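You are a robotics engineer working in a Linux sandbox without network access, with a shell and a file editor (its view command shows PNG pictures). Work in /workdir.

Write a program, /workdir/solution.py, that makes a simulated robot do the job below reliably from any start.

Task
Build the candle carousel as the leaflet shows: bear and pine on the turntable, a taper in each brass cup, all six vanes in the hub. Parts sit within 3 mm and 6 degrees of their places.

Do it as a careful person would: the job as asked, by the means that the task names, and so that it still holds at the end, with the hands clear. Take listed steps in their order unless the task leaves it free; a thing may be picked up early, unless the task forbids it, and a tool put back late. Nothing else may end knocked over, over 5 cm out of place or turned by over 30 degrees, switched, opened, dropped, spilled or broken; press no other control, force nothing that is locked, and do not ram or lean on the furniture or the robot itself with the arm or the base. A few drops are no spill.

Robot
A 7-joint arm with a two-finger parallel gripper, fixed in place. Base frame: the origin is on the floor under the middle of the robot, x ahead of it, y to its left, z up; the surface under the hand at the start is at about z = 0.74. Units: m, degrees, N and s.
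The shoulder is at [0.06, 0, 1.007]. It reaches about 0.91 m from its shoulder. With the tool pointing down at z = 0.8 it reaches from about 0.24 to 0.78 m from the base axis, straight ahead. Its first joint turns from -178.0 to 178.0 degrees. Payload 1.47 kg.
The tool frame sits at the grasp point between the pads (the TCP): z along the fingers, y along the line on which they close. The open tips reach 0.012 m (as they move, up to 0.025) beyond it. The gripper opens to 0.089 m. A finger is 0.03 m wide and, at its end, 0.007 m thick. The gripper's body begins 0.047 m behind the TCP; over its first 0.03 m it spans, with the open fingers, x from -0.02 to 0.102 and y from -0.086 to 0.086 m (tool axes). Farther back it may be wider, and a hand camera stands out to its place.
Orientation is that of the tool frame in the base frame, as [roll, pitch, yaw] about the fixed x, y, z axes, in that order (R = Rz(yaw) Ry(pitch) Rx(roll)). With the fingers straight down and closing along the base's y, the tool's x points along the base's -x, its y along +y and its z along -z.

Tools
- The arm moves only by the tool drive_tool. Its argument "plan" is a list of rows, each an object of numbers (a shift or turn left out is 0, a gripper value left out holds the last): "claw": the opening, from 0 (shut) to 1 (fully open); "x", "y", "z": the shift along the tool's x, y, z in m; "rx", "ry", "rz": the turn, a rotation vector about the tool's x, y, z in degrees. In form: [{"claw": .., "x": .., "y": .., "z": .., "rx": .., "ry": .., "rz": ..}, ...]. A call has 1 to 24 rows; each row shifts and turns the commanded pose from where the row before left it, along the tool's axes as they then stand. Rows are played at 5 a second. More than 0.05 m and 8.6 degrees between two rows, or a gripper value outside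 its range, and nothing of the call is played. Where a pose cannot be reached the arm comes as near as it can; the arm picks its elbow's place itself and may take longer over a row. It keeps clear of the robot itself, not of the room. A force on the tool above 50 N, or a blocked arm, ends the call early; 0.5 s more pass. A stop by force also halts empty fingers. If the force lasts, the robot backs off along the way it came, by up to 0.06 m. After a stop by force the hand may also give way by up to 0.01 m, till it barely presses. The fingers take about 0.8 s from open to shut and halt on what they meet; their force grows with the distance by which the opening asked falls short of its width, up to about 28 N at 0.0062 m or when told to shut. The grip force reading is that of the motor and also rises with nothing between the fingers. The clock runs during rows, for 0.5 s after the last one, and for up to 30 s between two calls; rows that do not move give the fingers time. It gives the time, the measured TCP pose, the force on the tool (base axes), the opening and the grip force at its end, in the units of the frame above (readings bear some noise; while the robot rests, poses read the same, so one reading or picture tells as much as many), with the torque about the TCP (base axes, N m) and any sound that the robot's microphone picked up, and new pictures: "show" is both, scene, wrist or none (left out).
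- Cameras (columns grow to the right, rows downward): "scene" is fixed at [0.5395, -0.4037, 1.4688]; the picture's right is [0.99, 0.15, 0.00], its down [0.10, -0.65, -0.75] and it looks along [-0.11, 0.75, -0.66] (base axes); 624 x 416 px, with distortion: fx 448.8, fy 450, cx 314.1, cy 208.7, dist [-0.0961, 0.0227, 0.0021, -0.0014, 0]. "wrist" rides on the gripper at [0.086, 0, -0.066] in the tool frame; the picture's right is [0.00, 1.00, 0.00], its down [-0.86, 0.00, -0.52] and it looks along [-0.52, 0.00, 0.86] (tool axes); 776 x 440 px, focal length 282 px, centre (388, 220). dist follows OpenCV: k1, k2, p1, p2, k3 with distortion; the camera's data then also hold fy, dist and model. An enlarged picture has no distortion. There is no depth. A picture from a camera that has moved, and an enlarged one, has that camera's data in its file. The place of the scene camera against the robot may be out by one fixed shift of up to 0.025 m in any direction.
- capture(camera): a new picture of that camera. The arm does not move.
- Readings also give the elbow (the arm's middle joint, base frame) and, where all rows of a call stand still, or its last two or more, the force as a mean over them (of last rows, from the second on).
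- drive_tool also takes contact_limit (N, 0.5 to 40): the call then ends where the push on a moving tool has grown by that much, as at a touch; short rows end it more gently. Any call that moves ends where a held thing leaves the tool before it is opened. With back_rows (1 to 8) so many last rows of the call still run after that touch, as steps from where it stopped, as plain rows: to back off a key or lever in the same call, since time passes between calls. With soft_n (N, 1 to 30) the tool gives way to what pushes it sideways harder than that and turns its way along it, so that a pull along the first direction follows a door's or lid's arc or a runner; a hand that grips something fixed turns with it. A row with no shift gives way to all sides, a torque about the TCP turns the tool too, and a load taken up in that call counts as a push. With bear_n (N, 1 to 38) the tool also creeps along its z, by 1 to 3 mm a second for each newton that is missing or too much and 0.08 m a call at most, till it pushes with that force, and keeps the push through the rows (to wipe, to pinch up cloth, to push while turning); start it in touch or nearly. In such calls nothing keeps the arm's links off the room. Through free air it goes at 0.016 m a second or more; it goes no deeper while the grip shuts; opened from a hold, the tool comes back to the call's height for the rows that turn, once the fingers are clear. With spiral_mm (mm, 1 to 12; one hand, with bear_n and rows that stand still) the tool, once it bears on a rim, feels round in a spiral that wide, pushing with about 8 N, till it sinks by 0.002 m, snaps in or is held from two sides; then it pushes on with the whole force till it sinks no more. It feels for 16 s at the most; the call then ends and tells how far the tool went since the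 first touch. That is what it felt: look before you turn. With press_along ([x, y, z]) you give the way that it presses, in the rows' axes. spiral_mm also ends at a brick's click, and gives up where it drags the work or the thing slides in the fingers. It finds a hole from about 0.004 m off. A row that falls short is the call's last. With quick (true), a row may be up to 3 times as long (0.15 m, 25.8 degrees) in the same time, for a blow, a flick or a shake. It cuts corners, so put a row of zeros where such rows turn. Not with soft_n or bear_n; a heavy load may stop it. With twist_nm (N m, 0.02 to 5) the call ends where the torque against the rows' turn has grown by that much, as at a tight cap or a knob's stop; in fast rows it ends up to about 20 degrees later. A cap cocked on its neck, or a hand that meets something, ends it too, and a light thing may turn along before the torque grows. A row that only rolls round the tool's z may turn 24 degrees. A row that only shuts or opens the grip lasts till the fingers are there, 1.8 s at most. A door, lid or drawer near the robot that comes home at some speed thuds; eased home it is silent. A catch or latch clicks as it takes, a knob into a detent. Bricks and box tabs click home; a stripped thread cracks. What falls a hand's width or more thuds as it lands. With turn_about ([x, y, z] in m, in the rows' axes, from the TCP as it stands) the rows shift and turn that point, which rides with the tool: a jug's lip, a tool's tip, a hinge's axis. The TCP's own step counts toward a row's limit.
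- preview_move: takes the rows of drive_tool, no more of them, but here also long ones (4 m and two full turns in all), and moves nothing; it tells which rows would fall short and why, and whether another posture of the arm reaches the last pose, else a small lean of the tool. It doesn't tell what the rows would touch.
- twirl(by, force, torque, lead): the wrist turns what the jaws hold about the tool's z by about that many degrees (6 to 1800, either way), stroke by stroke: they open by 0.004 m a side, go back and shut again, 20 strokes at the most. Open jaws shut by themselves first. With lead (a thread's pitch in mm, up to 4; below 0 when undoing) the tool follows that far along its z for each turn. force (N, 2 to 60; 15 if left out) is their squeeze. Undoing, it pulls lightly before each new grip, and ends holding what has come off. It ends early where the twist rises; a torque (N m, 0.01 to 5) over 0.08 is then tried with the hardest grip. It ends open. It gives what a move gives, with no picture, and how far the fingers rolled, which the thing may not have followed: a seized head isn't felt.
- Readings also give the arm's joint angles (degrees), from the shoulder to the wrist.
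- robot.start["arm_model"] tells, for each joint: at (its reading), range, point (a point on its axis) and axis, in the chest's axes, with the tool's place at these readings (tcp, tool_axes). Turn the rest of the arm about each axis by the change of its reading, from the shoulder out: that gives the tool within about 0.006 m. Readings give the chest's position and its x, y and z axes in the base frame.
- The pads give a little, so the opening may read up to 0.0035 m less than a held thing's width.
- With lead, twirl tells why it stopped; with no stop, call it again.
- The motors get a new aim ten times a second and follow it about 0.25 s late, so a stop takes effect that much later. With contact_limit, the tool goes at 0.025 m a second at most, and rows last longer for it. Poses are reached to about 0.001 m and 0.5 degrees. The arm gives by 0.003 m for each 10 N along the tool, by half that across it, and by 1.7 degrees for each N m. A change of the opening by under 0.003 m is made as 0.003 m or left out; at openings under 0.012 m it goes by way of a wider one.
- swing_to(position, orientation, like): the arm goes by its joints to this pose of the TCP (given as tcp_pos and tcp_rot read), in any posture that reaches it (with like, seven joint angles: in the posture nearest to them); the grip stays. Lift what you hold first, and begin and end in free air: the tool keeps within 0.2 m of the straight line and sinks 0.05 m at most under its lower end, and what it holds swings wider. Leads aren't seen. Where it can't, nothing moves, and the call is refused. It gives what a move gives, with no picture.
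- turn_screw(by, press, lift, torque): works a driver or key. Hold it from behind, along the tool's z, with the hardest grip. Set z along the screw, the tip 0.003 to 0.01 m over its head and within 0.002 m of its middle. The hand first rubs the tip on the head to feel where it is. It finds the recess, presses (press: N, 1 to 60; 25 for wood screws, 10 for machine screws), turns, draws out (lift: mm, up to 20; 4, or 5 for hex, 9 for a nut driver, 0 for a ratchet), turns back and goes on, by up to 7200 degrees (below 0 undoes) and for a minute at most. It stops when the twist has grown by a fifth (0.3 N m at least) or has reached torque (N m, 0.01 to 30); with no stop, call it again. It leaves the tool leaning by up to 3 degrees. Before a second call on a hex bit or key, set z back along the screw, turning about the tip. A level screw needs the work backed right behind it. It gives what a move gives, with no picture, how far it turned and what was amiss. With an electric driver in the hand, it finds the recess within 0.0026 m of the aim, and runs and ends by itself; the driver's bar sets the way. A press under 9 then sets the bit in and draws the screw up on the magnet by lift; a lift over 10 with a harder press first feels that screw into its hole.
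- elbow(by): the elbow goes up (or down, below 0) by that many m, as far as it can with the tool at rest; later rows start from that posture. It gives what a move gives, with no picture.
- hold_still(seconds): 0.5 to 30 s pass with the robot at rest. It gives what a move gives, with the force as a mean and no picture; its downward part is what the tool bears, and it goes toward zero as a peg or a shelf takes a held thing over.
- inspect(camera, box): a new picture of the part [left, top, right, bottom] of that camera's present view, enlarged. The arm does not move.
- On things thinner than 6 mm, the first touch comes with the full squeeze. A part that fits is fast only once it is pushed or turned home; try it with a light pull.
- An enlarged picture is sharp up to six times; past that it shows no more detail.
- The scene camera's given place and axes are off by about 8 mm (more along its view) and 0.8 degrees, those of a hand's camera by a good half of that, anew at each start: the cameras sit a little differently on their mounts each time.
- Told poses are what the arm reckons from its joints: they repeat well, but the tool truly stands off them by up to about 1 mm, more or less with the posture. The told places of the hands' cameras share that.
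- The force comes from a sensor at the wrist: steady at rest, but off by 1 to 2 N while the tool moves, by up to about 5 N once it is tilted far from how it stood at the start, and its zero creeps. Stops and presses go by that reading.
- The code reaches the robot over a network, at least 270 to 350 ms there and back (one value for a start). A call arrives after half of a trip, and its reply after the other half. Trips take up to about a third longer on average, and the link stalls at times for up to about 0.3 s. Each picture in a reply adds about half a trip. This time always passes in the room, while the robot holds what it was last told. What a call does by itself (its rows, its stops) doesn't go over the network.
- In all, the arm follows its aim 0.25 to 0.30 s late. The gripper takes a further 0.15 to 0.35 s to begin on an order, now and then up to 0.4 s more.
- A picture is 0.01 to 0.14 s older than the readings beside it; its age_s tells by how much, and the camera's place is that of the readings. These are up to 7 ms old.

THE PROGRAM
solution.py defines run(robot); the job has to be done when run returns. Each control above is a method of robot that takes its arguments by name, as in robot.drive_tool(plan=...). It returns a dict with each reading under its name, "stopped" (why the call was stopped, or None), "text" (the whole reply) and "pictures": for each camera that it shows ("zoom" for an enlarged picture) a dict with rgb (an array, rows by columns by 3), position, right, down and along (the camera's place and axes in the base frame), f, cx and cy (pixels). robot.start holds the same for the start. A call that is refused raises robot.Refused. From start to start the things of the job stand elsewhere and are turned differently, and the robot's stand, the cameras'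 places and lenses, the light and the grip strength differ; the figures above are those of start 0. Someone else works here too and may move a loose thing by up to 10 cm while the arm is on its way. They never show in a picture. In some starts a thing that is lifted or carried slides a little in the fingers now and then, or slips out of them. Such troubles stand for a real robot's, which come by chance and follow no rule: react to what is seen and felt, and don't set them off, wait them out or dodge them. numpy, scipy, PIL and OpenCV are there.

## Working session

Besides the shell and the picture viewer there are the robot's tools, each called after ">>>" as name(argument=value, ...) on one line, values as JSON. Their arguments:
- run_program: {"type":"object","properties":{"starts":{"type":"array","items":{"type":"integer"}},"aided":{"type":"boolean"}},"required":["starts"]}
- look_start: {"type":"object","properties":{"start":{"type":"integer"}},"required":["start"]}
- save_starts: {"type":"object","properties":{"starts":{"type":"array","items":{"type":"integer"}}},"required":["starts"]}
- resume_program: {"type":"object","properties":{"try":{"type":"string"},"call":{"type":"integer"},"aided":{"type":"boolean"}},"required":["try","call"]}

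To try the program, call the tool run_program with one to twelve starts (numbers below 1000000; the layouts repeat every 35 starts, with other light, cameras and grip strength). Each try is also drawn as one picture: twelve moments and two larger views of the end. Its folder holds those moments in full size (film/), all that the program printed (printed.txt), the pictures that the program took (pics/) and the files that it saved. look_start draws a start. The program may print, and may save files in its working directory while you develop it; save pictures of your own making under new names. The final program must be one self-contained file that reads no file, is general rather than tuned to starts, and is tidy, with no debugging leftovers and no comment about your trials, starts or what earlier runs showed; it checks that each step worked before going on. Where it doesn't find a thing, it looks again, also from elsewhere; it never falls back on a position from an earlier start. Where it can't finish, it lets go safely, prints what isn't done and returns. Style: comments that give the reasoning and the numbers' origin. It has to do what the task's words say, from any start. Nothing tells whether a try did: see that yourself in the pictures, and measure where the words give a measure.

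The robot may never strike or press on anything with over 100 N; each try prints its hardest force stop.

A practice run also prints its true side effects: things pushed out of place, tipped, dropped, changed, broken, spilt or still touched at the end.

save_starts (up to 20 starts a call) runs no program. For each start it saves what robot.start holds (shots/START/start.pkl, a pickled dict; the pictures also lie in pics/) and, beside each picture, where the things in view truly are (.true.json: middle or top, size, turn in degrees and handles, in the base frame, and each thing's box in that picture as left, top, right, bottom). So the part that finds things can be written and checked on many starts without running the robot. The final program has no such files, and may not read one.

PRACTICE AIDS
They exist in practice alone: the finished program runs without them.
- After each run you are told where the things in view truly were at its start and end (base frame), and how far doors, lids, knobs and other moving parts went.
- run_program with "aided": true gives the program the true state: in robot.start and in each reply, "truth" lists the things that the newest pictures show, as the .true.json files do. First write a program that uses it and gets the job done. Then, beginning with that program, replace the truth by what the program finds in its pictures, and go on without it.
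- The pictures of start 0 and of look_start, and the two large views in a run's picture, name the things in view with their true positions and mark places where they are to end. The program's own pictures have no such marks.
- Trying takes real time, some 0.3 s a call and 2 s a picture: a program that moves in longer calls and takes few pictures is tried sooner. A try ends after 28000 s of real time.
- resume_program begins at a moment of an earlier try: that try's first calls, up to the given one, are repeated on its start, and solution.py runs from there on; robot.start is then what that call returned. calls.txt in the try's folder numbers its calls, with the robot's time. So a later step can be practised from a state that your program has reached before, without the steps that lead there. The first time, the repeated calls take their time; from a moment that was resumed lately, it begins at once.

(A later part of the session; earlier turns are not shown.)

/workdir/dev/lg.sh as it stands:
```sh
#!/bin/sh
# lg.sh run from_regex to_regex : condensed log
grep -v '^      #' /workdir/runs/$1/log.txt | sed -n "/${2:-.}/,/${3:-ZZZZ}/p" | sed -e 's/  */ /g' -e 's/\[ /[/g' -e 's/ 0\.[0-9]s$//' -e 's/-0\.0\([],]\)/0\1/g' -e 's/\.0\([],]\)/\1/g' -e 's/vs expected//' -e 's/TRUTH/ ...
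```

```bash
cd /workdir; W=150 dev/lg.sh 026_start249 "CROOK bear" "STEP bear t 695" | grep -v 'plan\|find_c\|hold bear' | head -90
```

```text
CROOK bear 6.5
 insert
 settled [-0.1 0.4 -0.1] 0.3deg
 lowered: touched True short [1.2 -0.3 1.9]
 refit turntable s0.77 seen0.7/1 moved [0.1 0.4 -0.2] 0.5deg misfit 0.8mm 0.2deg T d[0.5 -0.1 0.2] yaw 1 tilt 0/0
 refit bear s0.43 seen0.6/1 moved [-0. 0.1 -0.1] 3.2deg misfit 0.1mm 3.2deg T d[0. 0.6 -0. ] yaw -2 tilt 1/0
 study bear [408.8,-29.2,773.7] [0.7,0.2,-173.3]
 refit turntable s0.72 seen1.4/2 moved [-0.3 0. -0.1] 0.3deg misfit 0.9mm 0.1deg T d[0.3 -0.3 0. ] yaw 0 tilt 0/0
 refit bear s0.67 seen1.3/2 moved [-0.4 0.1 0.4] 2.8deg misfit 0.5mm 5.9deg T d[-0.8 0.1 0.1] yaw 0 tilt 0/0
 TRUE_UP bear
 study bear [408,-29.2,773.8] [-0.3,0.2,-170.8]
 refit turntable s0.80 seen1.3/2 moved [-0.2 0.3 -0. ] 104.3deg misfit 1.3mm 0.1deg T d[-0. -0.1 -0. ] yaw -75 tilt 0/0
 refit bear s0.04 seen0.6/2 moved [-0.1 0. 0.1] 0.1deg misfit 0.5mm 5.9deg T d[-38. 32.1 0.1] yaw -75 tilt 0/0
 refit bear s0.02 seen1.4/3 moved [-0.1 0. 0.1] 0.1deg misfit 0.5mm 5.9deg T d[-38. 32.1 0.1] yaw -75 tilt 0/0
 reconsider bear 0.02->0.59 T d[-0.8 0.2 0.1] yaw 0 tilt 1/0 4s
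 refit base s0.86 seen0.8/3 moved [-0.1 0.2 -0. ] 0.4deg T d[-0.7 -1. 0.1] yaw -1 tilt 0/0
 refit vane holder s0.00 seen0.0/3 moved [0. 0. 0.] 0.0deg T d[-0.2 -0.5 -0. ] yaw 0 tilt 0/0
 NOT built 11s cpu
STEP bear t 359.3 call 165
 study bear [408.1,-29.5,773.9] [0.8,0.5,-170.9]
 refit bear s0.59 seen3.3/4 moved [-0.6 0.1 -0.1] 1.2deg T d[-1. 0. 0.1] yaw 0 tilt 0/0
 refit bear s0.58 seen4.1/5 moved [0.1 0. -0. ] 0.2deg T d[-1. 0. 0.] yaw 0 tilt 0/0
 reconsider bear 0.58->0.58 T d[-1. 0. 0.] yaw 0 tilt 0/0 4s
 refit base s0.66 seen2.4/5 moved [-0.7 0.3 0. ] 0.4deg T d[-1.4 -0.7 0.1] yaw -1 tilt 0/0
 refit vane holder s0.85 seen1.3/5 moved [-0.3 -0.2 -0.1] 0.1deg T d[-0.5 -0.6 -0.2] yaw 0 tilt 0/0
 take
 refit bear s0.58 seen3.9/6 moved [0.1 -0.1 -0. ] 0.4deg T d[-0.9 -0.1 -0. ] yaw 0 tilt 0/0
 approach
 refit base s0.62 seen0.7/1 moved [-0.5 -0.8 -0. ] 44.7deg T d[-1.8 -1.6 0.1] yaw 44 tilt 0/0
 refit turntable s0.76 seen0.6/1 moved [1.2 -0.4 0.1] 0.4deg misfit 0.1mm 0.2deg T d[-0.6 -1.4 0.1] yaw -31 tilt 0/0
 approach
 refit base s0.87 seen0.6/1 moved [0.7 -0.1 0. ] 33.7deg T d[-1.1 -1.6 0.1] yaw -42 tilt 0/0
 refit turntable s0.71 seen0.6/1 moved [0.2 0.1 0. ] 0.2deg misfit 0.3mm 0.4deg T d[0.4 -1.1 0.2] yaw 3 tilt 0/0
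 approach
 refit base s0.95 seen0.7/1 moved [0.8 -0.5 -0. ] 30.4deg T d[-0.4 -2.1 0.1] yaw -12 tilt 0/0
 refit turntable s0.76 seen0.6/1 moved [0.1 0.1 -0. ] 0.8deg misfit 0.3mm 0.5deg T d[1. -1.2 0.2] yaw 34 tilt 0/0
 approach
 refit base s0.65 seen0.7/1 moved [-0.1 0.9 -0. ] 46.6deg T d[-0.5 -1.2 0.1] yaw 35 tilt 0/0
 refit turntable s0.76 seen0.6/1 moved [0.2 -0.1 -0.1] 0.4deg misfit 0.2mm 0.3deg T d[0.7 -0.6 0.1] yaw 80 tilt 0/0
 approach
 refit base s0.66 seen0.2/1 moved [-0.7 1.4 -0. ] 84.2deg T d[-1.2 0.2 0.1] yaw -1 tilt 0/0
 refit turntable s0.76 seen0.6/1 moved [0.1 -0.2 -0.2] 0.4deg misfit 0.3mm 0.3deg T d[0.4 0.3 -0.1] yaw 45 tilt 0/0
 put_down
 NOT built 11s cpu
STEP bear t 447.1 call 215
 study bear [340.1,343.8,740] [0,0,-89.7]
 refit bear s0.71 seen3.1/4 moved [-0.7 5.3 -0.5] 0.0deg T d[-0.5 -0.6 -0.3] yaw 0 tilt 0/0
 refit vane holder s0.79 seen1.0/4 moved [-0.6 -0.2 -0.2] 0.2deg T d[-1.4 -0.3 -0.2] yaw 1 tilt 0/0
 refit vane s0.76 seen1.6/4 moved [-1.1 0.6 -0.5] 3.9deg T d[-0.9 -0. -0.1] yaw 1 tilt 6/2
 take
 refit bear s0.72 seen3.7/5 moved [0.2 -0.1 -0.4] 0.6deg T d[-0.4 -0.6 -0.7] yaw -0 tilt 0/0
 approach
 refit base s0.73 seen0.6/1 moved [1.1 -1. -0. ] 0.3deg T d[-0.1 -0.8 0.1] yaw -1 tilt 0/0
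 refit turntable s0.82 seen0.8/1 moved [-0.4 0.5 0.2] 0.3deg misfit 0.5mm 0.2deg T d[0.7 -0. 0.1] yaw 45 tilt 0/0
 refit turntable s0.82 seen0.8/1 moved [0. 0. 0.] 1.1deg misfit 0.5mm 0.2deg T d[0.8 -0. 0.1] yaw 44 tilt 0/0
 refit turntable s0.72 seen1.7/2 moved [-0. 0. 0.1] 1.3deg misfit 0.6mm 0.2deg T d[0.8 -0. 0.1] yaw 45 tilt 0/0
 refit turntable s0.68 seen2.5/3 moved [-0. 0. 0.] 1.4deg misfit 0.6mm 0.2deg T d[0.8 -0. 0.2] yaw 47 tilt 0/0
 refit turntable s0.66 seen3.3/4 moved [-0. 0.1 -0.1] 0.1deg misfit 0.7mm 0.2deg T d[0.8 0. 0.1] yaw 46 tilt 0/0
 insert
 settled [0.7 -0.2 -0.1] 0.2deg
 lowered: touched True short [0.4 -0.4 1.4]
 refit turntable s0.73 seen0.7/1 moved [-0.2 -0. -0.1] 131.9deg misfit 0.7mm 0.2deg T d[0.5 0.1 0. ] yaw -2 tilt 0/0
 refit bear s0.18 seen0.7/1 moved [0.4 -0.4 0.1] 0.8deg misfit 0.0mm 0.0deg T d[-30.7 -11.7 0. ] yaw -48 tilt 1/0
 study bear [407.4,-29.1,773.7] [0.2,0,-178.6]
 refit turntable s0.74 seen1.1/2 moved [0. -0.1 0.2] 0.4deg misfit 0.7mm 0.1deg T d[0.6 -0.2 0.2] yaw -1 tilt 0/0
 refit bear s0.09 seen1.4/2 moved [0.8 0.1 -0.2] 0.6deg misfit 0.0mm 0.0deg T d[-30. -11.2 -0.1] yaw -47 tilt 1/0
 refit bear s0.11 seen2.0/3 moved [0.7 -0.2 -0.1] 1.4deg misfit 0.0mm 0.0deg T d[-30. -11.9 0. ] yaw -48 tilt 1/0
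 reconsider bear 0.11->0.38 T d[5.7 2.3 0.8] yaw 1 tilt 15/0 9s
PRINT Setback: the bear is not where it was. t 522.8 call 262
SURVEY t 537.1
 AUDIT
 refit base s0.67 seen2.4/3 moved [0.4 -1. -0. ] 0.2deg T d[-0.8 -0.9 0.6] yaw -1 tilt 0/0
 refit turntable s0.75 seen2.6/3 moved [0.4 -0.1 -0.1] 0.7deg misfit 0.4mm 0.2deg T d[0.3 -0.3 0.7] yaw -1 tilt 0/0
 refit hub s0.69 seen4.0/10 moved [-0. 0.6 -0.1] 0.0deg T d[-1.1 0.6 -0.1] yaw -0 tilt 0/0
 refit taper s0.72 seen2.2/10 moved [-0.8 0.1 -0. ] 0.3deg T d[-1.5 0.5 -0.4] yaw 0 tilt 0/0
 refit taper s0.72 seen2.2/10 moved [-1. -0. -0.5] 0.5deg T d[-1.7 -0.4 -1. ] yaw 0 tilt 0/0
 refit taper s0.58 seen2.1/10 moved [-0.2 0.5 0. ] 1.1deg T d[-2. -0.4 -4.8] yaw -0 tilt 0/0
 refit vane holder s0.67 seen2.1/10 moved [-0.1 0.2 0.4] 0.0deg T d[-1.6 -0. 0.2] yaw 1 tilt 0/0
 refit vane holder s0.80 seen2.3/10 moved [-0.1 0.7 0.2] 0.2deg T d[-0.6 0.1 -0. ] yaw 0 tilt 0/0
 refit candle block s0.80 seen2.6/10 moved [-0.3 0.4 -0.2] 0.0deg
 refit pine s0.55 seen3.8/10 moved [0.4 0.4 0.1] 0.2deg T d[-0.1 0.2 -0.1] yaw 0 tilt 0/0
 refit vane s0.82 seen2.3/10 moved [0.2 0.8 -0.2] 0.6deg T d[-0.3 0.8 1.8] yaw -1 tilt 31/33
 refit vane s0.74 seen3.9/10 moved [0.2 0.3 0.4] 0.5deg T d[-1. 0.6 0.9] yaw 0 tilt 34/33
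 refit vane s0.80 seen2.6/10 moved [-0.5 0.1 -0.3] 0.9deg T d[-0.6 0. 0.9] yaw -0 tilt 33/31
 refit vane s0.77 seen3.5/10 moved [-1. -0.4 -0.1] 2.9deg T d[-1.3 -0.3 0.8] yaw 1 tilt 34/31
 refit vane s0.70 seen4.5/10 moved [0.3 1. 2.6] 3.0deg T d[-0.3 0.1 1.2] yaw -0 tilt 31/33
 refit vane s0.68 seen2.0/10 moved [0.5 0. 1.3] 4.1deg T d[-0.6 0.6 1.1] yaw 0 tilt 2/2
 search leaflet effort0 +1 2s ['[730.2,64,740] [0,0,-90]']
 search bear effort0 +0 1s []
 search bear effort2 +0 7s []
```

```bash
cd /workdir; W=150 dev/lg.sh 026_start246 "CROOK bear" "STEP pine" | grep -v 'find_c\|hold bear\|refit base' | head -50; echo; W=150 dev/lg.sh 026_start245 "CROOK pine" "STEP pine t 644" | grep -v 'find_c\|refit base\|search' | head -40
```

```text
CROOK bear -4.6
 insert
 settled [0.9 -0.3 -0.1] 0.3deg
 lowered: touched True short [-0.1 0.1 1.8]
 refit turntable s0.72 seen0.7/1 moved [-0.3 0.1 -0.1] 1.3deg misfit 0.4mm 0.3deg T d[0.7 0. 0.5] yaw -0 tilt 0/0
 refit bear s0.38 seen0.7/1 moved [0.3 -0.2 -0.3] 3.7deg misfit 0.0mm 0.0deg T d[0.4 -0.9 -0. ] yaw 2 tilt 0/0
 study bear [421.8,295,774] [0,-0.3,-131.4]
 refit turntable s0.76 seen1.4/2 moved [-0.2 0.1 -0.1] 0.3deg misfit 0.6mm 0.2deg T d[0.3 0.1 0.4] yaw -1 tilt 0/0
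 refit bear s0.70 seen1.5/2 moved [0.4 -0.1 -0.3] 5.4deg misfit 0.6mm 5.4deg T d[0.3 -0.6 -0.1] yaw 0 tilt 0/0
 TRUE_UP bear
 study bear [421.9,294.9,773.7] [0,-0.1,-137]
 refit turntable s0.76 seen1.3/2 moved [-0.1 -0.2 0.3] 0.4deg misfit 0.5mm 0.3deg T d[0.5 -0.1 0.7] yaw -0 tilt 0/0
 refit bear s0.72 seen1.5/2 moved [0.1 0.2 0.3] 0.9deg misfit 0.6mm 6.3deg T d[0.5 -0.5 0.4] yaw -1 tilt 0/0
 NOT built 7s cpu
STEP bear t 231.2 call 128
 plan bear cost 0.7 0.6s grasp [-16.9,0,39.8] [-180,40,-180] w8.0 seat [419.2,293.5,774.2] [0,-0.3,-130.9]
 study bear [422.2,295,774.1] [0,0,-137.5]
 refit bear s0.50 seen2.7/4 moved [-0.4 0. 0.2] 0.2deg T d[0.1 -0.5 0.6] yaw -1 tilt 0/0
 refit bear s0.49 seen3.4/5 moved [0.3 -0.2 -0.2] 0.5deg T d[0.3 -0.6 0.4] yaw -0 tilt 0/0
 reconsider bear 0.49->0.49 T d[0.3 -0.6 0.4] yaw -0 tilt 0/0 15s
 TRUE_UP bear
 study bear [422.1,294.8,774.2] [0.4,-0.1,-137.4]
 refit turntable s0.68 seen1.4/2 moved [0.4 -0.3 -0.2] 0.5deg misfit 0.1mm 0.2deg T d[-0.4 -0.4 0.7] yaw -0 tilt 0/0
 refit bear s0.66 seen1.5/2 moved [-0.4 0.5 -0. ] 0.5deg misfit 1.1mm 6.2deg T d[0.3 -0.5 0.2] yaw -1 tilt 0/0
 NOT built 18s cpu
STEP bear t 274.2 call 150
 plan bear cost 0.8 0.5s grasp [-16.9,0,39.8] [-180,40,-180] w8.0 seat [421.9,294.9,774.3] [0.1,0.2,-130.7]
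 study bear [422,295,774] [0.2,0,-137.6]
 refit bear s0.67 seen2.9/4 moved [0.2 0.2 -0.1] 0.1deg T d[0.5 -0.3 0.2] yaw -1 tilt 0/0
 plan bear cost 0.8 0.5s grasp [-16.9,0,39.8] [-180,40,-180] w8.0 seat [421.5,294.9,774.3] [0.1,0.1,-131]
 take
 refit bear s0.61 seen3.5/5 moved [0.1 -0. -0.2] 0.5deg T d[0.5 -0.3 -0. ] yaw -1 tilt 0/0
 plan bear cost 0.2 0.1s grasp [-16.8,0.2,39.8] [-178.7,40.4,-179.2] w8.0 seat [421.5,294.9,774.3] [0.1,0.1,-131]
 approach
 refit turntable s0.76 seen0.8/1 moved [-0.1 0.1 0. ] 0.3deg misfit 0.1mm 0.1deg T d[0.8 -0.2 0.7] yaw -0 tilt 0/0
 refit turntable s0.76 seen0.8/1 moved [-0. -0. 0.] 0.3deg misfit 0.1mm 0.1deg T d[0.8 -0.2 0.8] yaw -0 tilt 0/0
 refit turntable s0.72 seen1.8/2 moved [-0. 0.1 0.1] 0.3deg misfit 0.2mm 0.1deg T d[0.8 -0.1 0.8] yaw -0 tilt 0/0
 refit turntable s0.72 seen2.6/3 moved [0.2 0.1 0. ] 0.2deg misfit 0.3mm 0.2deg T d[1.1 0.1 0.9] yaw 0 tilt 0/0
 refit turntable s0.71 seen3.4/4 moved [-0. 0. -0.1] 0.1deg misfit 0.3mm 0.3deg T d[1.2 0.2 0.7] yaw 0 tilt 0/0
 insert
 settled [0. -0.4 -0.1] 0.3deg
 lowered: touched False short [0.5 0.8 1.2]
 refit turntable s0.74 seen0.7/1 moved [-0.2 0. -0.1] 0.7deg misfit 0.4mm 0.2deg T d[1.8 0.2 0.6] yaw -0 tilt 0/0
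 refit bear s0.48 seen0.6/1 moved [0.5 -0.3 -0.2] 0.5deg misfit 0.7mm 0.5deg T d[1.5 -0.5 0.2] yaw 1 tilt 0/0
 study bear [423,295.4,774] [0.1,0.3,-130.4]
 refit turntable s0.76 seen1.3/2 moved [-0.5 0.2 0. ] 0.1deg misfit 0.8mm 0.2deg T d[1.3 0.4 0.7] yaw -0 tilt 0/0
 refit bear s0.71 seen1.5/2 moved [-0.2 0.3 0. ] 0.8deg misfit 0.4mm 0.7deg T d[0.8 -0. 0.3] yaw -0 tilt 0/0
 TRUE_UP bear
 study bear [422.3,295.8,774.1] [0,0,-131.2]
 refit turntable s0.77 seen1.3/2 moved [-0.2 -0.3 0.1] 0.4deg misfit 0.8mm 0.1deg T d[1. -0. 0.8] yaw -0 tilt 0/0

CROOK pine 4.8
 insert
 settled [0.3 0.3 -0.5] 0.3deg
 lowered: touched True short [-0.1 -0.2 2.5]
 refit turntable s0.77 seen0.7/1 moved [0.4 -0.4 -0. ] 0.8deg misfit 0.2mm 0.3deg T d[0.5 -0.1 0.6] yaw 0 tilt 0/0
 refit pine s0.60 seen0.7/1 moved [-0.3 0.3 -0.1] 2.6deg misfit 0.4mm 2.6deg T d[0.3 -0.7 -0.2] yaw -3 tilt 0/0
 TRUE_UP pine
 study pine [311.5,361.3,773.9] [-0.2,0,51.9]
 refit turntable s0.76 seen1.3/2 moved [-0.1 0. -0.1] 0.1deg misfit 0.2mm 0.2deg T d[0.4 -0.2 0.5] yaw 0 tilt 0/0
 refit pine s0.74 seen1.3/2 moved [0.1 -0.2 -0.3] 2.9deg misfit 0.5mm 5.4deg T d[0.6 -0.7 -0.6] yaw -0 tilt 0/0
 plan pine cost 0.9 0.6s grasp [18.1,0,44.6] [180,40,0] w8.0 seat [311.7,361.1,774] [0,0.2,49.3]
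 plan pine cost 0.9 0.6s grasp [18.1,0,44.6] [180,40,0] w8.0 seat [311.7,361.1,774] [0,0.2,49.3]
 take
 refit pine s0.73 seen2.0/3 moved [-0. 0.1 0.4] 0.6deg T d[0.5 -0.6 -0.1] yaw 0 tilt 0/0
 hold pine s0.70 seen0.28  [-0.1,0.2,-0.3] [0.6,-0.4,-0.5] T d[0.1 -0.9 -0.3] yaw 0 tilt 1/0
 plan pine cost 0.1 0.1s grasp [17.8,0.2,44.7] [179,39.6,-0.7] w8.0 seat [311.7,361.1,774] [0,0.2,49.3]
 approach
 hold pine s0.69 seen0.28  [0.5,0.2,0] [0.7,-1.1,-0.6] T d[0.1 0.2 -0.7] yaw 0 tilt 1/1
 refit turntable s0.83 seen0.7/1 moved [-0. -0.1 0.1] 0.1deg misfit 0.3mm 0.1deg T d[0.2 -0.6 0.6] yaw -1 tilt 0/0
 hold pine s0.69 seen0.27  [0.5,0.2,0] [0.7,-1.2,-0.6] T d[0.1 0.1 -0.7] yaw 0 tilt 1/1
 refit turntable s0.81 seen0.7/1 moved [0. -0. 0.] 0.1deg misfit 0.3mm 0.1deg T d[0.2 -0.7 0.6] yaw -1 tilt 0/0
 hold pine s0.72 seen0.28  [0.4,0.2,-0.1] [0.7,-0.9,-0.6] T d[-0. -0.3 -0.5] yaw -0 tilt 0/2
 refit turntable s0.76 seen1.6/2 moved [0.1 0. 0. ] 0.3deg misfit 0.3mm 0.1deg T d[0.2 -0.7 0.6] yaw -1 tilt 0/0
 hold pine s0.67 seen0.28  [0.2,0.2,-0.1] [0.6,-0.8,-0.5] T d[-0.1 0.2 -0.6] yaw 0 tilt 0/2
 refit turntable s0.73 seen2.3/3 moved [0.1 0.2 0. ] 0.2deg misfit 0.3mm 0.1deg T d[0.3 -0.3 0.7] yaw -1 tilt 0/0
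PRINT Setback: the pine slipped out of the fingers. t 477.6 call 277
SURVEY t 485.3
 AUDIT
 refit turntable s0.81 seen2.6/3 moved [-0.1 -0.3 -0.1] 0.2deg misfit 0.3mm 0.1deg T d[0.5 -0.6 0.6] yaw -1 tilt 0/0
 refit bear s0.58 seen1.8/3 moved [-0. 0.3 -0. ] 0.2deg misfit 0.4mm 0.3deg T d[0. -0.8 0.3] yaw 0 tilt 0/0
 refit hub s0.66 seen4.4/10 moved [-0.5 -0.5 0.1] 0.1deg T d[-0.2 -0.2 -0. ] yaw -1 tilt 0/0
 refit taper s0.69 seen3.5/10 moved [-0.1 0.5 -0. ] 0.4deg T d[-0.1 -0.5 0.1] yaw 0 tilt 0/0
 refit taper s0.63 seen3.6/10 moved [0. 0.4 -0.4] 0.5deg T d[0.2 0.3 -0.6] yaw -0 tilt 0/0
 refit taper s0.63 seen3.6/10 moved [0.1 0.5 -0.1] 0.6deg T d[-0.3 0.7 -0.7] yaw 0 tilt 1/0
 refit vane holder s0.79 seen2.3/10 moved [-0.3 -0.7 0.1] 0.1deg T d[-265.8 284.6 0.1] yaw 175 tilt 0/0
 refit vane holder s0.69 seen2.6/10 moved [-0.1 -0.8 0.5] 0.3deg T d[-0.4 -0.6 0.5] yaw -0 tilt 0/0
 refit candle block s0.72 seen3.9/10 moved [-0.8 -0.6 0. ] 0.1deg
 refit vane s0.87 seen2.5/10 moved [-0.4 0.1 0.5] 0.6deg T d[-0.4 -0.2 0.6] yaw -0 tilt 5/5
 refit vane s0.87 seen3.7/10 moved [-0.1 -1.3 1.1] 4.7deg T d[-0.2 -1.1 1.3] yaw 0 tilt 37/33
 refit vane s0.84 seen2.6/10 moved [0.1 -0.9 0.7] 0.4deg T d[-0.1 -1.5 0.8] yaw -0 tilt 6/5
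```

```bash
cd /workdir; grep -n 'moved.* \(104.3\|44.7\|33.7\|30.4\|131.9\)deg' -B8 runs/026_start249/log.txt | grep 'inspect\|deg misfit\|refit base' | cut -c1-140; sed -n '/^def base_shape/,/^def bear_shape/p' src/30_kit.py; sed -n '/^class Edges/,/^def fit/p' src/50_vision.py
```

```text
242-      #157 inspect [317, 64, 446, 137]
246-      #161 inspect [302, 52, 463, 144]
247:    refit turntable s0.80 seen1.3/2 moved [-0.2  0.3 -0. ] 104.3deg misfit 1.3mm 0.1deg TRUTH d[-0.  -0.1 -0. ] yaw -75 tilt 0/0 0.5s
302-      #195 inspect [0, 0, 776, 440]
304:    refit base s0.62 seen0.7/1 moved [-0.5 -0.8 -0. ] 44.7deg  TRUTH d[-1.8 -1.6  0.1] yaw 44 tilt 0/0 0.2s
312-      #199 inspect [0, 0, 776, 440]
314:    refit base s0.87 seen0.6/1 moved [ 0.7 -0.1  0. ] 33.7deg  TRUTH d[-1.1 -1.6  0.1] yaw -42 tilt 0/0 0.1s
322-      #203 inspect [0, 0, 776, 440]
324:    refit base s0.95 seen0.7/1 moved [ 0.8 -0.5 -0. ] 30.4deg  TRUTH d[-0.4 -2.1  0.1] yaw -12 tilt 0/0 0.1s
413-      #249 inspect [246, 72, 520, 228]
414:    refit turntable s0.73 seen0.7/1 moved [-0.2 -0.  -0.1] 131.9deg misfit 0.7mm 0.2deg TRUTH d[0.5 0.1 0. ] yaw -2 tilt 0/0 0.4s
def base_shape():
    shape = Shape("red").lathe([(115, 0), (115, 16), (110, 22)], count=96)
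    shape.lathe([(11, 22), (11, 28)], colour="amber")
    shape.lathe([(3, 28), (3, 77), (1.5, 79)], colour="steel")
    for cup in CUPS:
        centre = cup[:2, 3] / MM
        shape.lathe([(16, 22), (16, 23), (13, 23), (13, 40)], centre, "amber")
        shape.hole(circle(11.1, 24, centre), 40, colour="amber")
    return shape.done(4)


def turntable_shape():
    shape = Shape("wood").lathe([(60, 0), (60, 6), (9, 6), (9, 123.1), (13, 130.4), (13, 135),
                                 (5, 135), (5, 149.1), (3.8, 151)])
    for ring in RINGS:
        centre = ring[:2, 3] / MM
        shape.lathe([(17.1, 6), (17.1, 11.7)], centre).hole(circle(15.3, 24, centre), 11.7)
    return shape.done()


def figure_shape(outline, colour):
    """A flat figure on a round foot. The foot's chamfer lies in the shade and shows no edge."""
    shape = Shape("wood").lathe([(14, 1.6), (14, 9.8)])
    shape.add_solid(np.r_[level(circle(12.5, 16), 0), level(circle(14, 16), 1.6)])
    return shape.prism(outline, -3.9, 3.9, colour, UPRIGHT).done()


def pine_shape():
    half = [(3.9, 10), (3.9, 18.5), (18.9, 18.5), (7.9, 34.5), (14.9, 34.5), (4.9, 50.5), (9.9, 50.5)]
    return figure_shape(half + [(0, 67.8)] + [(-x, z) for x, z in reversed(half)], "green")


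def bear_shape():
class Edges:
    """Points along a shape's visible edges in one view, each matched to an edge in the picture.

    offset is how far (m, at the point's depth) the picture's edge lies along the normal.
    """

    def __init__(self, shape, T, view, reach, others=(), most=260):
        self.view = view
        self.sample(shape, T, others, most)
        self.count = len(self.points)
        if self.count:
            self.match(reach)

    def sample(self, shape, T, others, most):
        view, E = self.view, shape.edges
        eye = apply(inv(T), view.camera[:3, 3])
        sight = unit(eye - E[:, :3])
        facing = np.c_[(sight * E[:, 6:9]).sum(1), (sight * E[:, 9:12]).sum(1)]
        (a, depth), (b, far_depth) = (view.project(apply(T, E[:, k:k + 3])) for k in (0, 3))
        outline = (facing[:, 0] > 0) != (facing[:, 1] > 0)
        # A crease counts only where both its faces are some pixels wide.
        crease = (E[:, 14] == 0) & ((facing * E[:, 12:14]).min(1) * view.f > 3.5 * depth)
        framed = ((np.maximum(a, b) > 0) & (np.minimum(a, b) < view.size)).all(1)
        length = np.linalg.norm(b - a, axis=1) * ((outline | crease) & framed)
        ends = np.cumsum(length * (np.minimum(depth, far_depth) > 0.02))
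        spacing = max(3.0, ends[-1] / most)
        along = np.arange(spacing / 2, ends[-1], spacing)
        e = np.searchsorted(ends, along)
        own = E[e, 3:6] + (E[e, :3] - E[e, 3:6]) * ((ends[e] - along) / length[e])[:, None]
        points = apply(T, own)
        keep = view.shows(points) & ~shape.hides(own, eye)
        keep[keep] = ~view.hidden(points[keep], others)
        dark = keep & np.isin(E[e, 15], DARK)
        keep[dark] = ~view.beside_fingers(points[dark])
        e, self.points = e[keep], points[keep]
        self.pixels, self.depth = view.project(self.points)
        self.outline, self.colour = outline[e], E[e, 15].astype(int)
        normal = unit(b - a)[e][:, ::-1] * (1, -1)
        outward = view.project(apply(T, own[keep] + MM * (E[e, 6:9] + E[e, 9:12])))[0] - self.pixels
        self.normal = np.where((normal * outward).sum(1, keepdims=True) < 0, -normal, normal)
        self.share = keep.sum() / max(len(keep), 1)

    def match(self, reach):
        view, rows = self.view, np.arange(self.count)
        scale = self.depth / view.f
        reach = max(reach / np.median(scale), 2.0)
        step = max(0.5, reach / 10)
        ruler, image = np.arange(-16, 17) * step, view.blurred(max(step, 1.0))
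        profile = 0
        for aside in (-1.5, 0, 1.5):
            start = self.pixels + self.normal[:, ::-1] * (1, -1) * aside * max(step, 1.0)
            grid = (start[:, None] + self.normal[:, None] * ruler[:, None]).astype(np.float32)
            profile = profile + cv2.remap(image, grid[..., 0], grid[..., 1], cv2.INTER_CUBIC,
                                          borderMode=cv2.BORDER_REPLICATE) / 3
        slope = np.linalg.norm(profile[:, 4:-2] - profile[:, 2:-4], axis=2)
        before, middle, after = slope[:, :-2], slope[:, 1:-1], slope[:, 2:]
        contrast = middle / min(step, 1.0) / (profile[:, 4:-4].mean(2) + 30)
        strength = contrast ** 2 / (contrast ** 2 + 0.07 ** 2)
        # An outline is best where the part's colour ends; a crease has that colour on both sides.
        own = view.lens.likeness(profile, self.colour[:, None])
        inner, outer = (own[:, :-8] + own[:, 1:-7]) / 2, (own[:, 8:] + own[:, 7:-1]) / 2
        fitting = inner * np.where(self.outline[:, None], 1 - 0.6 * outer, 0.4 + 0.6 * outer)
        merit = ((middle > before) & (middle >= after)) * strength * (0.15 + fitting)
        merit *= np.exp(-0.5 * (ruler[4:-4] / (0.7 * reach)) ** 2)
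        best = merit.argmax(1)
        a, b, c = before[rows, best], middle[rows, best], after[rows, best]
        peak = np.clip(0.5 * (a - c) / np.minimum(a - 2 * b + c, -1e-6), -0.5, 0.5)
        self.offset = (ruler[4:-4][best] + peak * step) * scale
        self.quality = (merit.max(1) > 0) * strength[rows, best] * (0.3 + 0.7 * inner[rows, best])
        self.importance = np.where(self.outline, 1.0, 0.4)
        # What a view can be off by: the model's sizes, the camera's seat, a part of a pixel.
        self.noise = 0.15 * MM + 0.0015 * np.median(self.depth) + 0.3 * np.median(scale)

    def gradient(self):
        """How the offset's aim changes as a point moves (base frame)."""
        slant = (self.normal * (self.pixels - self.view.centre)).sum(1) / self.view.f
        return np.c_[self.normal, -slant] @ self.view.camera[:3, :3].T

    def weight(self):
        """The errors within a view go together, so it counts as a dozen measurements at most."""
        return self.quality * self.importance * 12 / max(self.count, 40) / self.noise ** 2

    def support(self):
        """How much of the edges is borne out by the picture, and how much there is in all."""
        close = np.exp(-0.5 * (self.offset / (0.7 * self.noise)) ** 2)
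        part = self.importance * self.share / self.count
        return np.array([(part * close * self.quality).sum(), part.sum()])


def robust_step(J, offset, weight, noise, reach, stiffness, pull):
    """Least squares with a prior; offsets far from the bulk count less in each round."""
    step = np.zeros(J.shape[1])
    for width in (1.0, 0.7, 0.5, 0.35, 0.25):
        misfit = (offset - J @ step) / np.maximum(width * reach, 0.6 * noise)
        w = weight / (1 + misfit ** 2) ** 2
        step = np.linalg.solve(J.T @ (J * w[:, None]) + stiffness,
                               J.T @ (w * offset) + stiffness @ pull)
    return step


def stiffness_of(sigma, pivot=np.eye(4)):
    """The prior's weights from its spreads, three in mm and three in degrees. These hold at
    and along the pivot, a frame that is given from the thing's origin."""
    spread = np.r_[np.array(sigma[:3]) * MM, np.radians(sigma[3:])]
    carry = np.eye(6)
    carry[:3, 3:] = np.cross(np.eye(3), pivot[:3, 3]).T
    carry = np.kron(np.eye(2), pivot[:3, :3].T) @ carry
    return carry.T @ np.diag(spread ** -2.0) @ carry


def offset_to(T, goal):
    return np.r_[goal[:3, 3] - T[:3, 3], turn_vector(goal[:3, :3] @ T[:3, :3].T)]


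# Spreads of a pose's prior: shifts in mm, turns in degrees.
STANDING = (15, 15, 0.6, 0.15, 0.15, 25)
ON_END = (15, 15, 5, 3, 3, 25)
FREE = (15, 15, 12, 30, 30, 30)
IN_SEAT = (2, 2, 2, 3, 3, 4)
UNMOVED = (0.5, 0.5, 0.5, 0.3, 0.3, 0.3)
# How far (mm) edges are looked for in each round of a fit.
FROM_AFAR, NEARBY = (9, 6, 4, 2.5, 1.5, 1), (3, 2, 1.2, 0.8)

Fit = collections.namedtuple("Fit", "pose support seen")


def fit(shape, prior, views, sigma=STANDING, reaches=FROM_AFAR, others=(), pivot=None):
```

```bash
cd /workdir; for d in runs/02[0-6]_*; do awk -v d=$d '/refit (base|turntable|hub)/ { if (match($0,/\] [0-9.]+deg/)) { a=substr($0,RSTART+2,RLENGTH-5)+0; if (match($0,/yaw -?[0-9]+/)) { y=substr($0,RSTART+4,RLENGTH-4)+0; if (y<0) y=-y; if (y>6) n[$2]++ ; t[$2]++ } } } END { s=""; for (k in n) s=s" "k":"n[k]"/"t[k]; if (s!="") print d, s }' $d/log.txt; done
```

```text
runs/020_start147  turntable:2/32
runs/020_start163  turntable:1/33
runs/021_start177  turntable:2/37
runs/022_start199  base:1/40
runs/022_start211  base:1/106
runs/023_start215  turntable:5/41
runs/023_start233  turntable:1/41
runs/026_start249  base:4/28 turntable:10/38
runs/026_start250  base:1/19
```

```bash
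cd /workdir; dev/py ov.py 026_start249 3 157r 161r 195r 199r 203r 249r; for r in 020_start147 020_start163 021_start177 022_start199 022_start211 023_start215 023_start233 026_start250; do echo $r; awk '/inspect/ {c=$1} /refit (base|turntable)/ { if (match($0,/yaw -?[0-9]+/)) { y=substr($0,RSTART+4,RLENGTH-4)+0; if (y>6||y<-6) print "  ",c,$2,$3,$4,"yaw",y } }' runs/$r/log.txt; done
```

```text
020_start147
   #63 turntable s0.14 seen0.9/1 yaw -78
   #93 turntable s0.15 seen2.4/10 yaw -86
020_start163
   #149 turntable s0.63 seen0.8/1 yaw 74
021_start177
   #113 turntable s0.79 seen2.9/4 yaw -44
   #121 turntable s0.73 seen3.8/5 yaw -45
022_start199
   #361 base s0.78 seen0.5/2 yaw -47
022_start211
   #827 base s0.68 seen2.0/3 yaw -41
023_start215
   #149 turntable s0.10 seen3.4/4 yaw -64
   #153 turntable s0.09 seen4.4/5 yaw -64
   #157 turntable s0.76 seen2.9/6 yaw -33
   #180 turntable s0.11 seen3.6/4 yaw 63
   #184 turntable s0.12 seen4.4/5 yaw 63
023_start233
   #132 turntable s0.16 seen4.4/5 yaw -27
026_start250
   #115 base s0.69 seen0.9/4 yaw 15
```

View /workdir/dev/v.jpg

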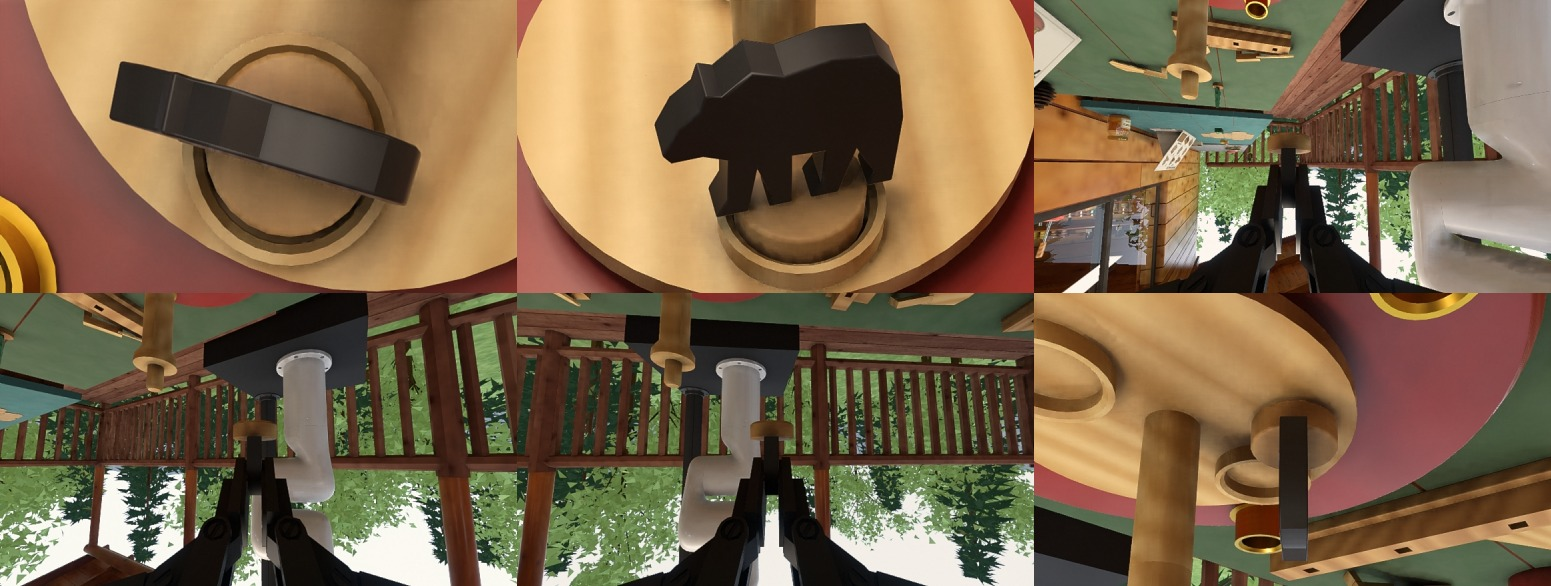

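```bash
cd /workdir; sed -n '/^class TopView/,$p' src/50_vision.py; sed -n '/^class View/,/^class Edges/p' src/50_vision.py
```

```text
class TopView:
    """Several pictures laid onto level planes (storeys) over a square of the table.

    A point of a thing has that thing's colour in every picture, and a point of its outline
    lies on an edge, so a pose is scored by looking its template up at the points' own heights.
    """

    def __init__(self, views, centre, half):
        self.views, self.low = views, np.array(centre[:2]) - half
        self.count = int(2 * half / CELL)
        self.clear = [1 - view.cover(view.own) for view in views]
        self.lasting = {}
        self.explain([])

    def explain(self, bodies):
        """Name the (shape, pose) pairs that are known, so that they are not found again."""
        self.bodies, self.passing = bodies, {}
        self.covered = [view.explained(bodies) for view in self.views]

    def to_pixels(self, view, storey):
        """The homography from (column, row) of a storey's cells to the view's pixels."""
        M = inv(view.camera) @ shift(*self.low, TABLE + storey * STOREY)
        H = np.array([[view.f, 0, view.centre[0]], [0, view.f, view.centre[1]], [0, 0, 1]])
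        return H @ np.c_[M[:3, 1] * CELL, M[:3, 0] * CELL, M[:3, 3]]

    def layer(self, name, storey):
        """The number of pictures that show a cell ("clear"), or the share of them in which it has
        a colour, is "known", or has a colour and is not known ("new" and the colour)."""
        store = self.passing if name == "known" or name.startswith("new ") else self.lasting
        if (name, storey) not in store:
            total, steps = 0, np.arange(self.count, dtype=np.float32)
            for view, clear, covered in zip(self.views, self.clear, self.covered):
                image = (1 if name == "clear" else covered if name == "known"
                         else view.colour_map(name.split()[-1]) / np.float32(255))
                image = (image * clear * (1 - covered * ("new" in name))).astype(np.float32)
                H = self.to_pixels(view, storey)
                ahead = H[2, 0] * steps + H[2, 1] * steps[:, None] + H[2, 2] > 0.02
                total += ahead * cv2.warpPerspective(image, H, ahead.shape,
                                                     flags=cv2.INTER_LINEAR | cv2.WARP_INVERSE_MAP)
            store[name, storey] = total if name == "clear" else total / self.witnesses(storey)
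        return store[name, storey]

    def witnesses(self, storey):
        return np.maximum(self.layer("clear", storey), 1)

    def new_share(self, colour, storey):
        """Like the colour's layer, but pictures with a known thing in the way have no say."""
        return self.layer("new " + colour, storey) / np.maximum(1 - self.layer("known", storey), 0.3)

    def edge_layer(self, storey):
        """Edges that no known thing explains: complex numbers with their normals' doubled angles."""
        if "lines" not in self.passing:
            self.passing["lines"] = [view.lines(self.bodies) for view in self.views]
        if ("edges", storey) not in self.passing:
            total = 0
            for view, lines in zip(self.views, self.passing["lines"]):
                flat = lines @ np.linalg.inv(self.to_pixels(view, storey)).T
                flat = flat[..., 1::-1] / flat[..., 2:]
                flat = flat[((flat > 0) & (flat < self.count - 1)).all((1, 2))]
                along = (flat[:, 1] - flat[:, 0]) @ (1, 1j)
                grid = np.zeros((self.count, self.count), np.complex64)
                np.add.at(grid, tuple(flat[:, 0].round().astype(int).T), -along ** 2 / np.abs(along))
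                # Spread over a cell to each side, a lone line comes to a strength of about 1.
                grid = 2.5 * ndimage.gaussian_filter(grid, 0.9, truncate=2)
                total += grid / np.maximum(np.abs(grid), 1)
            self.passing["edges", storey] = total / self.witnesses(storey)
        return self.passing["edges", storey]

    def table_outline(self):
        """The four edges of the largest green patch's rectangle, as outward line equations."""
        green = ndimage.binary_opening(self.layer("table", 0) > 0.5, np.ones((3, 3)))
        labels, _ = ndimage.label(ndimage.binary_closing(green, np.ones((5, 5))))
        largest = np.argmax(np.bincount(labels.ravel())[1:]) + 1
        places = np.argwhere(labels == largest) * CELL + self.low
        return ConvexHull(cv2.boxPoints(cv2.minAreaRect(places.astype(np.float32)))).equations

    def strangers(self, outline, height):
        """Columns of points, of that height, where something unknown stands on the table."""
        odd = np.ones((self.count, self.count), bool)
        for storey in (0, 2):
            odd &= self.layer("table", storey) + self.layer("known", storey) < 0.25
            odd &= self.layer("clear", storey) > 2
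        places = np.argwhere(ndimage.binary_opening(odd, np.ones((6, 6)))[::2, ::2])
        places = places * 2 * CELL + self.low
        places = places[beyond(outline, places) < -0.015]
        return np.vstack([level(places, TABLE + z) for z in np.arange(0, height + MM, 0.01)])

    def search(self, kind, outline, rests=(0,), heights=(0,), most=6, by_edges=False):
        """The likeliest poses, best first, with their scores (1 at the most)."""
        finds = []
        for rest, height in itertools.product(rests, heights):
            finds += self.scan(kind, rest, height, outline, most, by_edges)
        kept = []
        for score, T in sorted(finds, key=lambda find: -find[0]):
            # One patch of a like colour must not crowd out all other places.
            rivals = [other for _, other in kept if alike(kind, T, other, kind.shape.radius, 360)]
            if len(rivals) < 5 and not any(alike(kind, T, other, 0.3 * kind.shape.radius, 25)
                                           for other in rivals):
                kept.append((score, T))
            if len(kept) == most:
                break
        return kept

    def probes(self, form, height, by_edges):
        """(point, layer, weight) for a template; a complex weight turns with the thing."""
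        def storey(point):
            index = round((point[2] + height) / STOREY)
            return index if index <= 8 else index // 3 * 3 + 1

        # One picture that shows another colour clears a cell, hence the powers.
        @functools.lru_cache(None)
        def body(colour, index):
            if by_edges:
                return 0.4 * self.layer(colour, index) ** 2
            return self.new_share(colour, index) ** 2 + 0.3 * self.layer("known", index) ** 4

        main = COLOURS[np.bincount(form.colours).argmax()]
        beside = functools.lru_cache(None)(lambda index: self.new_share(main, index) ** 4)
        probes = [(point, body(COLOURS[colour], storey(point)), 1 / len(form.within))
                  for point, colour in zip(form.within, form.colours)]
        if by_edges:
            return probes + [(point, self.edge_layer(storey(point)), np.exp(-1j * normal) / len(form.rim))
                             for point, normal in zip(form.rim, form.normals)]
        return probes + [(point, beside(storey(point)), -0.8 / len(form.outside))
                         for point in form.outside]

    def scan(self, kind, rest, height, outline, most, by_edges):
        form = template(kind, rest)
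        points, layers, weights = zip(*self.probes(form, height, by_edges))
        points = np.array(points)
        # The thing's middle can only be near cells that suit some of the points around it.
        middle = np.median(form.within, axis=0)
        central = np.argsort(np.linalg.norm(form.within - middle, axis=1))[:8]
        suits = np.mean([layers[k] for k in central], axis=0)
        # The base's middle may be hidden by the turntable.
        suits = ndimage.maximum_filter(suits, 65 if kind is BASE else 7)
        cells = np.argwhere(suits > (0.2 if by_edges else 0.35))
        stride = 1 + int(kind.shape.radius / 0.11)
        cells = cells[(cells % stride == 0).all(1)]
        places = cells * CELL + self.low
        in_range = (np.linalg.norm(places, axis=1) < RANGE) | (kind not in STEPS)
        cells = cells[in_range & (beyond(outline, places) < 0.02)]
        if not len(cells):
            return []
        flat, finds = cells @ (self.count, 1), []
        for yaw in np.arange(0, 360 if rest else kind.period or 1, 6 if kind.shape.radius > 0.05 else 12):
            hops = np.round(apply(rot("z", yaw), points - middle)[:, :2] / CELL).astype(int)
            spin = np.exp(-2j * np.radians(yaw))
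            score = sum((layer.take(flat + hop, mode="clip")
                         * (weight * spin if isinstance(weight, complex) else weight)).real
                        for layer, weight, hop in zip(layers, weights, hops @ (self.count, 1)))
            for _ in range(min(most, 8)):
                cell = cells[score.argmax()]
                finds.append((float(score.max()), shift(*(cell * CELL + self.low), TABLE + height)
                              @ rot("z", yaw) @ shift(*-middle[:2]) @ kind.attitudes[rest]))
                score[np.abs(cells - cell).max(1) * CELL < 0.4 * kind.shape.radius] = -9
        return [find for find in finds if find[0] > (0.1 if kind is BASE else 0.25)]


def alike(kind, A, B, distance, angle):
    """Whether two poses agree that closely, allowing for the kind's symmetry."""
    if np.linalg.norm(apply(A, kind.shape.centre) - apply(B, kind.shape.centre)) > distance:
        return False
    change = inv(A) @ B
    spin = wrap(heading(change), kind.period) if kind.period else 0
    return lean(change) < angle and abs(spin) < angle
class View:
    """One picture of the hand camera. own holds the (shape, pose) of the hand and its load."""

    def __init__(self, picture, opening, lens):
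        self.rgb, self.f, self.lens = picture["rgb"], picture["f"], lens
        self.centre = np.array([picture["cx"], picture["cy"]]) - 0.5
        self.size = np.array(self.rgb.shape[1::-1])
        axes = np.transpose([picture["right"], picture["down"], picture["along"]])
        self.told = pose(Rotation.from_matrix(axes).as_matrix(), picture["position"])
        self.tool = self.told @ inv(MOUNT)
        self.own = [(hand_shape(round(opening / MM * 2) / 2), self.tool)]
        self.cache = {}

    @property
    def camera(self):
        return self.told @ self.lens.correction

    def project(self, points):
        """Pixels and depths of points in the base frame."""
        X = apply(inv(self.camera), points)
        return X[..., :2] / np.maximum(X[..., 2:], 1e-3) * self.f + self.centre, X[..., 2]

    def shows(self, points, border=3):
        pixels, depth = self.project(points)
        return (depth > 0.02) & ((pixels > border) & (pixels < self.size - 1 - border)).all(-1)

    def blurred(self, sigma):
        """Blurred by the nearest power of two; kept as bytes to spare memory."""
        sigma = 2.0 ** round(np.log2(sigma))
        if sigma not in self.cache:
            self.cache[sigma] = cv2.GaussianBlur(self.rgb, (0, 0), 0.8 * sigma)
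        return self.cache[sigma].astype(np.float32)

    def colour_map(self, colour):
        if colour not in self.cache:
            likeness = self.lens.likeness(self.blurred(1.0), COLOURS.index(colour))
            self.cache[colour] = (255 * likeness).astype(np.uint8)
        return self.cache[colour]

    def cover(self, bodies, but=None):
        """A mask of the pixels that these (shape, pose) pairs take up, but for solids of one colour."""
        mask = np.zeros(self.size[::-1], np.uint8)
        for shape, T in bodies:
            for hull, colour in zip(shape.hulls, shape.hull_colours):
                pixels, depth = self.project(apply(T, hull))
                if depth.min() > 0.005 and COLOURS[colour] != but:
                    cv2.fillConvexPoly(mask, cv2.convexHull(pixels.round().astype(np.int32)), 1)
        return cv2.dilate(mask, np.ones((3, 3), np.uint8))

    def explained(self, bodies):
        """The pixels that the bodies account for: not those where something pale lies on a red one."""
        pale = np.maximum(self.colour_map("wood"), self.colour_map("amber")) > 127
        return np.where(pale, self.cover(bodies, but="red"), self.cover(bodies))

    def beside_fingers(self, points):
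        """Which points show within 5 mm of the fingers, which are 110 mm from the camera."""
        if not len(points):
            return np.zeros(0, bool)
        if "fingers" not in self.cache:
            away = cv2.distanceTransform(1 - self.cover(self.own[:1]), cv2.DIST_L2, 3)
            self.cache["fingers"] = away < self.f * 5 / 110
        return self.cache["fingers"][tuple(self.project(points)[0][:, ::-1].round().astype(int).T)]

    def lines(self, bodies):
        """Sharp edges other than those of the hand and of these (shape, pose) pairs: for each
        of their pixels, that pixel and one a step along the edge (homogeneous)."""
        logs = np.log(self.blurred(1.0) + 20)
        dx, dy = (cv2.Sobel(logs, -1, *order) for order in ((1, 0), (0, 1)))
        # An edge starts at a step of a fifth in brightness, and goes on down to a tenth.
        marks = cv2.Canny((1000 * dx).astype(np.int16), (1000 * dy).astype(np.int16), 300, 600,
                          L2gradient=True)
        marks[cv2.dilate(self.cover(self.own), np.ones((5, 5))) > 0] = 0
        for shape, T in bodies:
            pixels, depth = self.project(apply(T, shape.edges[:, :6].reshape(-1, 2, 3)))
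            cv2.polylines(marks, pixels[depth.min(1) > 0.02].round().astype(np.int32), False, 0, 3)
        rows, columns = np.nonzero(marks)
        normal = np.angle(((dx + 1j * dy)[rows, columns] ** 2).sum(1)) / 2
        pixels = np.c_[columns, rows, np.ones(len(rows))]
        return np.stack([pixels, pixels + np.c_[-np.sin(normal), np.cos(normal), 0 * rows]], 1)

    def hidden(self, points, bodies):
        """Which points lie behind the hand or behind these (shape, pose) pairs."""
        return hidden(points, self.camera[:3, 3], [*self.own, *bodies])


class Edges:
```

```bash
cd /workdir; W=150 dev/lg.sh 026_start249 "Setback: the bear is not" "STEP bear t 899" | grep 'search\|SURV' | cut -c1-100 | tr '\n' '|'; grep -n 'inspect\|search\|SURVEY' runs/026_start249/log.txt | awk -F: '$1>425 && $1<600' | sed 's/  */ /g' | cut -c1-60 | tr '\n' '|' | cut -c1-3000
```

```text
SURVEY t 537.1| search leaflet effort0 +1 2s ['[730.2,64,740] [0,0,-90]']| search bear effort0 +0 1s []| search bear effort2 +0 7s []| search bear effort0 +0 1s []| search bear effort1 +0 2s []| search bear effort2 +0 2s []| search bear effort3 +0 8s []| search bear effort0 +0 0s []| search bear effort1 +0 2s []| search bear effort2 +0 2s []| search bear effort3 +0 9s []| search bear effort0 +0 1s []| search bear effort1 +0 3s []| search bear effort2 +0 2s []| search bear effort3 +0 10s []| search bear effort0 +0 0s []| search bear effort1 +0 2s []| search bear effort2 +0 2s []| search bear effort3 +0 8s []|SURVEY t 711.9| search leaflet effort0 +1 2s ['[739.2,64,740] [0,0,-90]']| search bear effort0 +0 2s []| search bear effort2 +0 7s []| search bear effort0 +0 0s []| search bear effort1 +0 2s []| search bear effort2 +0 2s []| search bear effort3 +0 6s []| search bear effort0 +0 1s []| search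 bear effort1 +0 3s []| search bear effort2 +0 2s []| search bear effort3 +0 8s []| search bear effort0 +0 1s []| search bear effort1 +0 3s []| search bear effort2 +0 3s []| search bear effort3 +0 10s []| search bear effort0 +0 1s []| search bear effort1 +0 3s []| search bear effort2 +0 3s []| search bear effort3 +0 11s []| search bear effort0 +0 0s []| search bear effort1 +0 2s []| search bear effort2 +0 2s []| search bear effort3 +0 8s []|431: #262 inspect [455, 117, 584, 191]|438:SURVEY t 537.1|441: #268 inspect [0, 0, 776, 440]|443: #270 inspect [0, 0, 776, 440]|445: #272 inspect [0, 0, 776, 440]|447: #274 inspect [0, 0, 776, 440]|449: #276 inspect [0, 0, 776, 440]|451: #278 inspect [0, 0, 776, 440]|453: #280 inspect [0, 0, 776, 440]|455: #282 inspect [0, 0, 776, 440]|457: #284 inspect [0, 0, 776, 440]|459: #286 inspect [0, 0, 776, 440]|463: #289 inspect [211, 0, 560, 198]|465: #291 inspect [56, 0, 489, 246]|468: #294 inspect [219, 93, 556, 284]|485: search leaflet effort0 +1 2s ['[730.2, 64.0, 740.0] [0.|486: search bear effort0 +0 1s []|487: search bear effort2 +0 7s []|489: #296 inspect [178, 0, 588, 232]|492: #299 inspect [174, 0, 776, 341]|496: #303 inspect [121, 29, 630, 318]|497: search bear effort0 +0 1s []|498: search bear effort1 +0 2s []|499: search bear effort2 +0 2s []|500: search bear effort3 +0 8s []|504: #307 inspect [173, 0, 592, 237]|508: #311 inspect [260, 0, 776, 293]|512: #315 inspect [142, 34, 652, 323]|513: search bear effort0 +0 0s []|514: search bear effort1 +0 2s []|515: search bear effort2 +0 2s []|516: search bear effort3 +0 9s []|519: #318 inspect [132, 0, 649, 293]|522: #321 inspect [228, 0, 776, 311]|526: #325 inspect [226, 0, 776, 312]|527: search bear effort0 +0 1s []|528: search bear effort1 +0 3s []|529: search bear effort2 +0 2s []|530: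 search bear effort3 +0 10s []|535: #330 inspect [194, 0, 776, 330]|537: #332 inspect [134, 0, 600, 264]|539: #334 inspect [0, 0, 553, 313]|540: search bear effort0 +0 0s []|541: search bear effort1 +0 2s []|542: search bear effort2 +0 2s []|543: search bear effort3 +0 8s []|549:SURVEY t 711.9|552: #339 inspect [0, 0, 776, 440]|554: #341 inspect [0, 0, 776, 440]|556: #343 inspect [0, 0, 776, 440]|558: #345 inspect [0, 0, 776, 440]|560: #347 inspect [0, 0, 776, 440]|562: #349 inspect [0, 0, 776, 440]|564: #351 inspect [0, 0, 776, 440]|566: #353 inspect [0, 0, 776, 440]|568: #355 inspect [0, 0, 776, 440]|572: #358 inspect [189, 0, 584, 224]|574: #360 inspect [281, 0, 715, 246]|576: #362 inspect [282, 0, 714, 245]|593: search leaflet effort0 +1 2s ['[739.2, 64.0, 740.0] [0.|594: search bear effort0 +0 2s []|595: search bear effort2 +0 7s []|598: #365 inspect [284, 159, 491, 276]|
```

```bash
cd /workdir; dev/py ov.py 026_start249 3 289r 296r 299r 303r 318r 321r 325r 330r 365r
```

```text
(no output)
```

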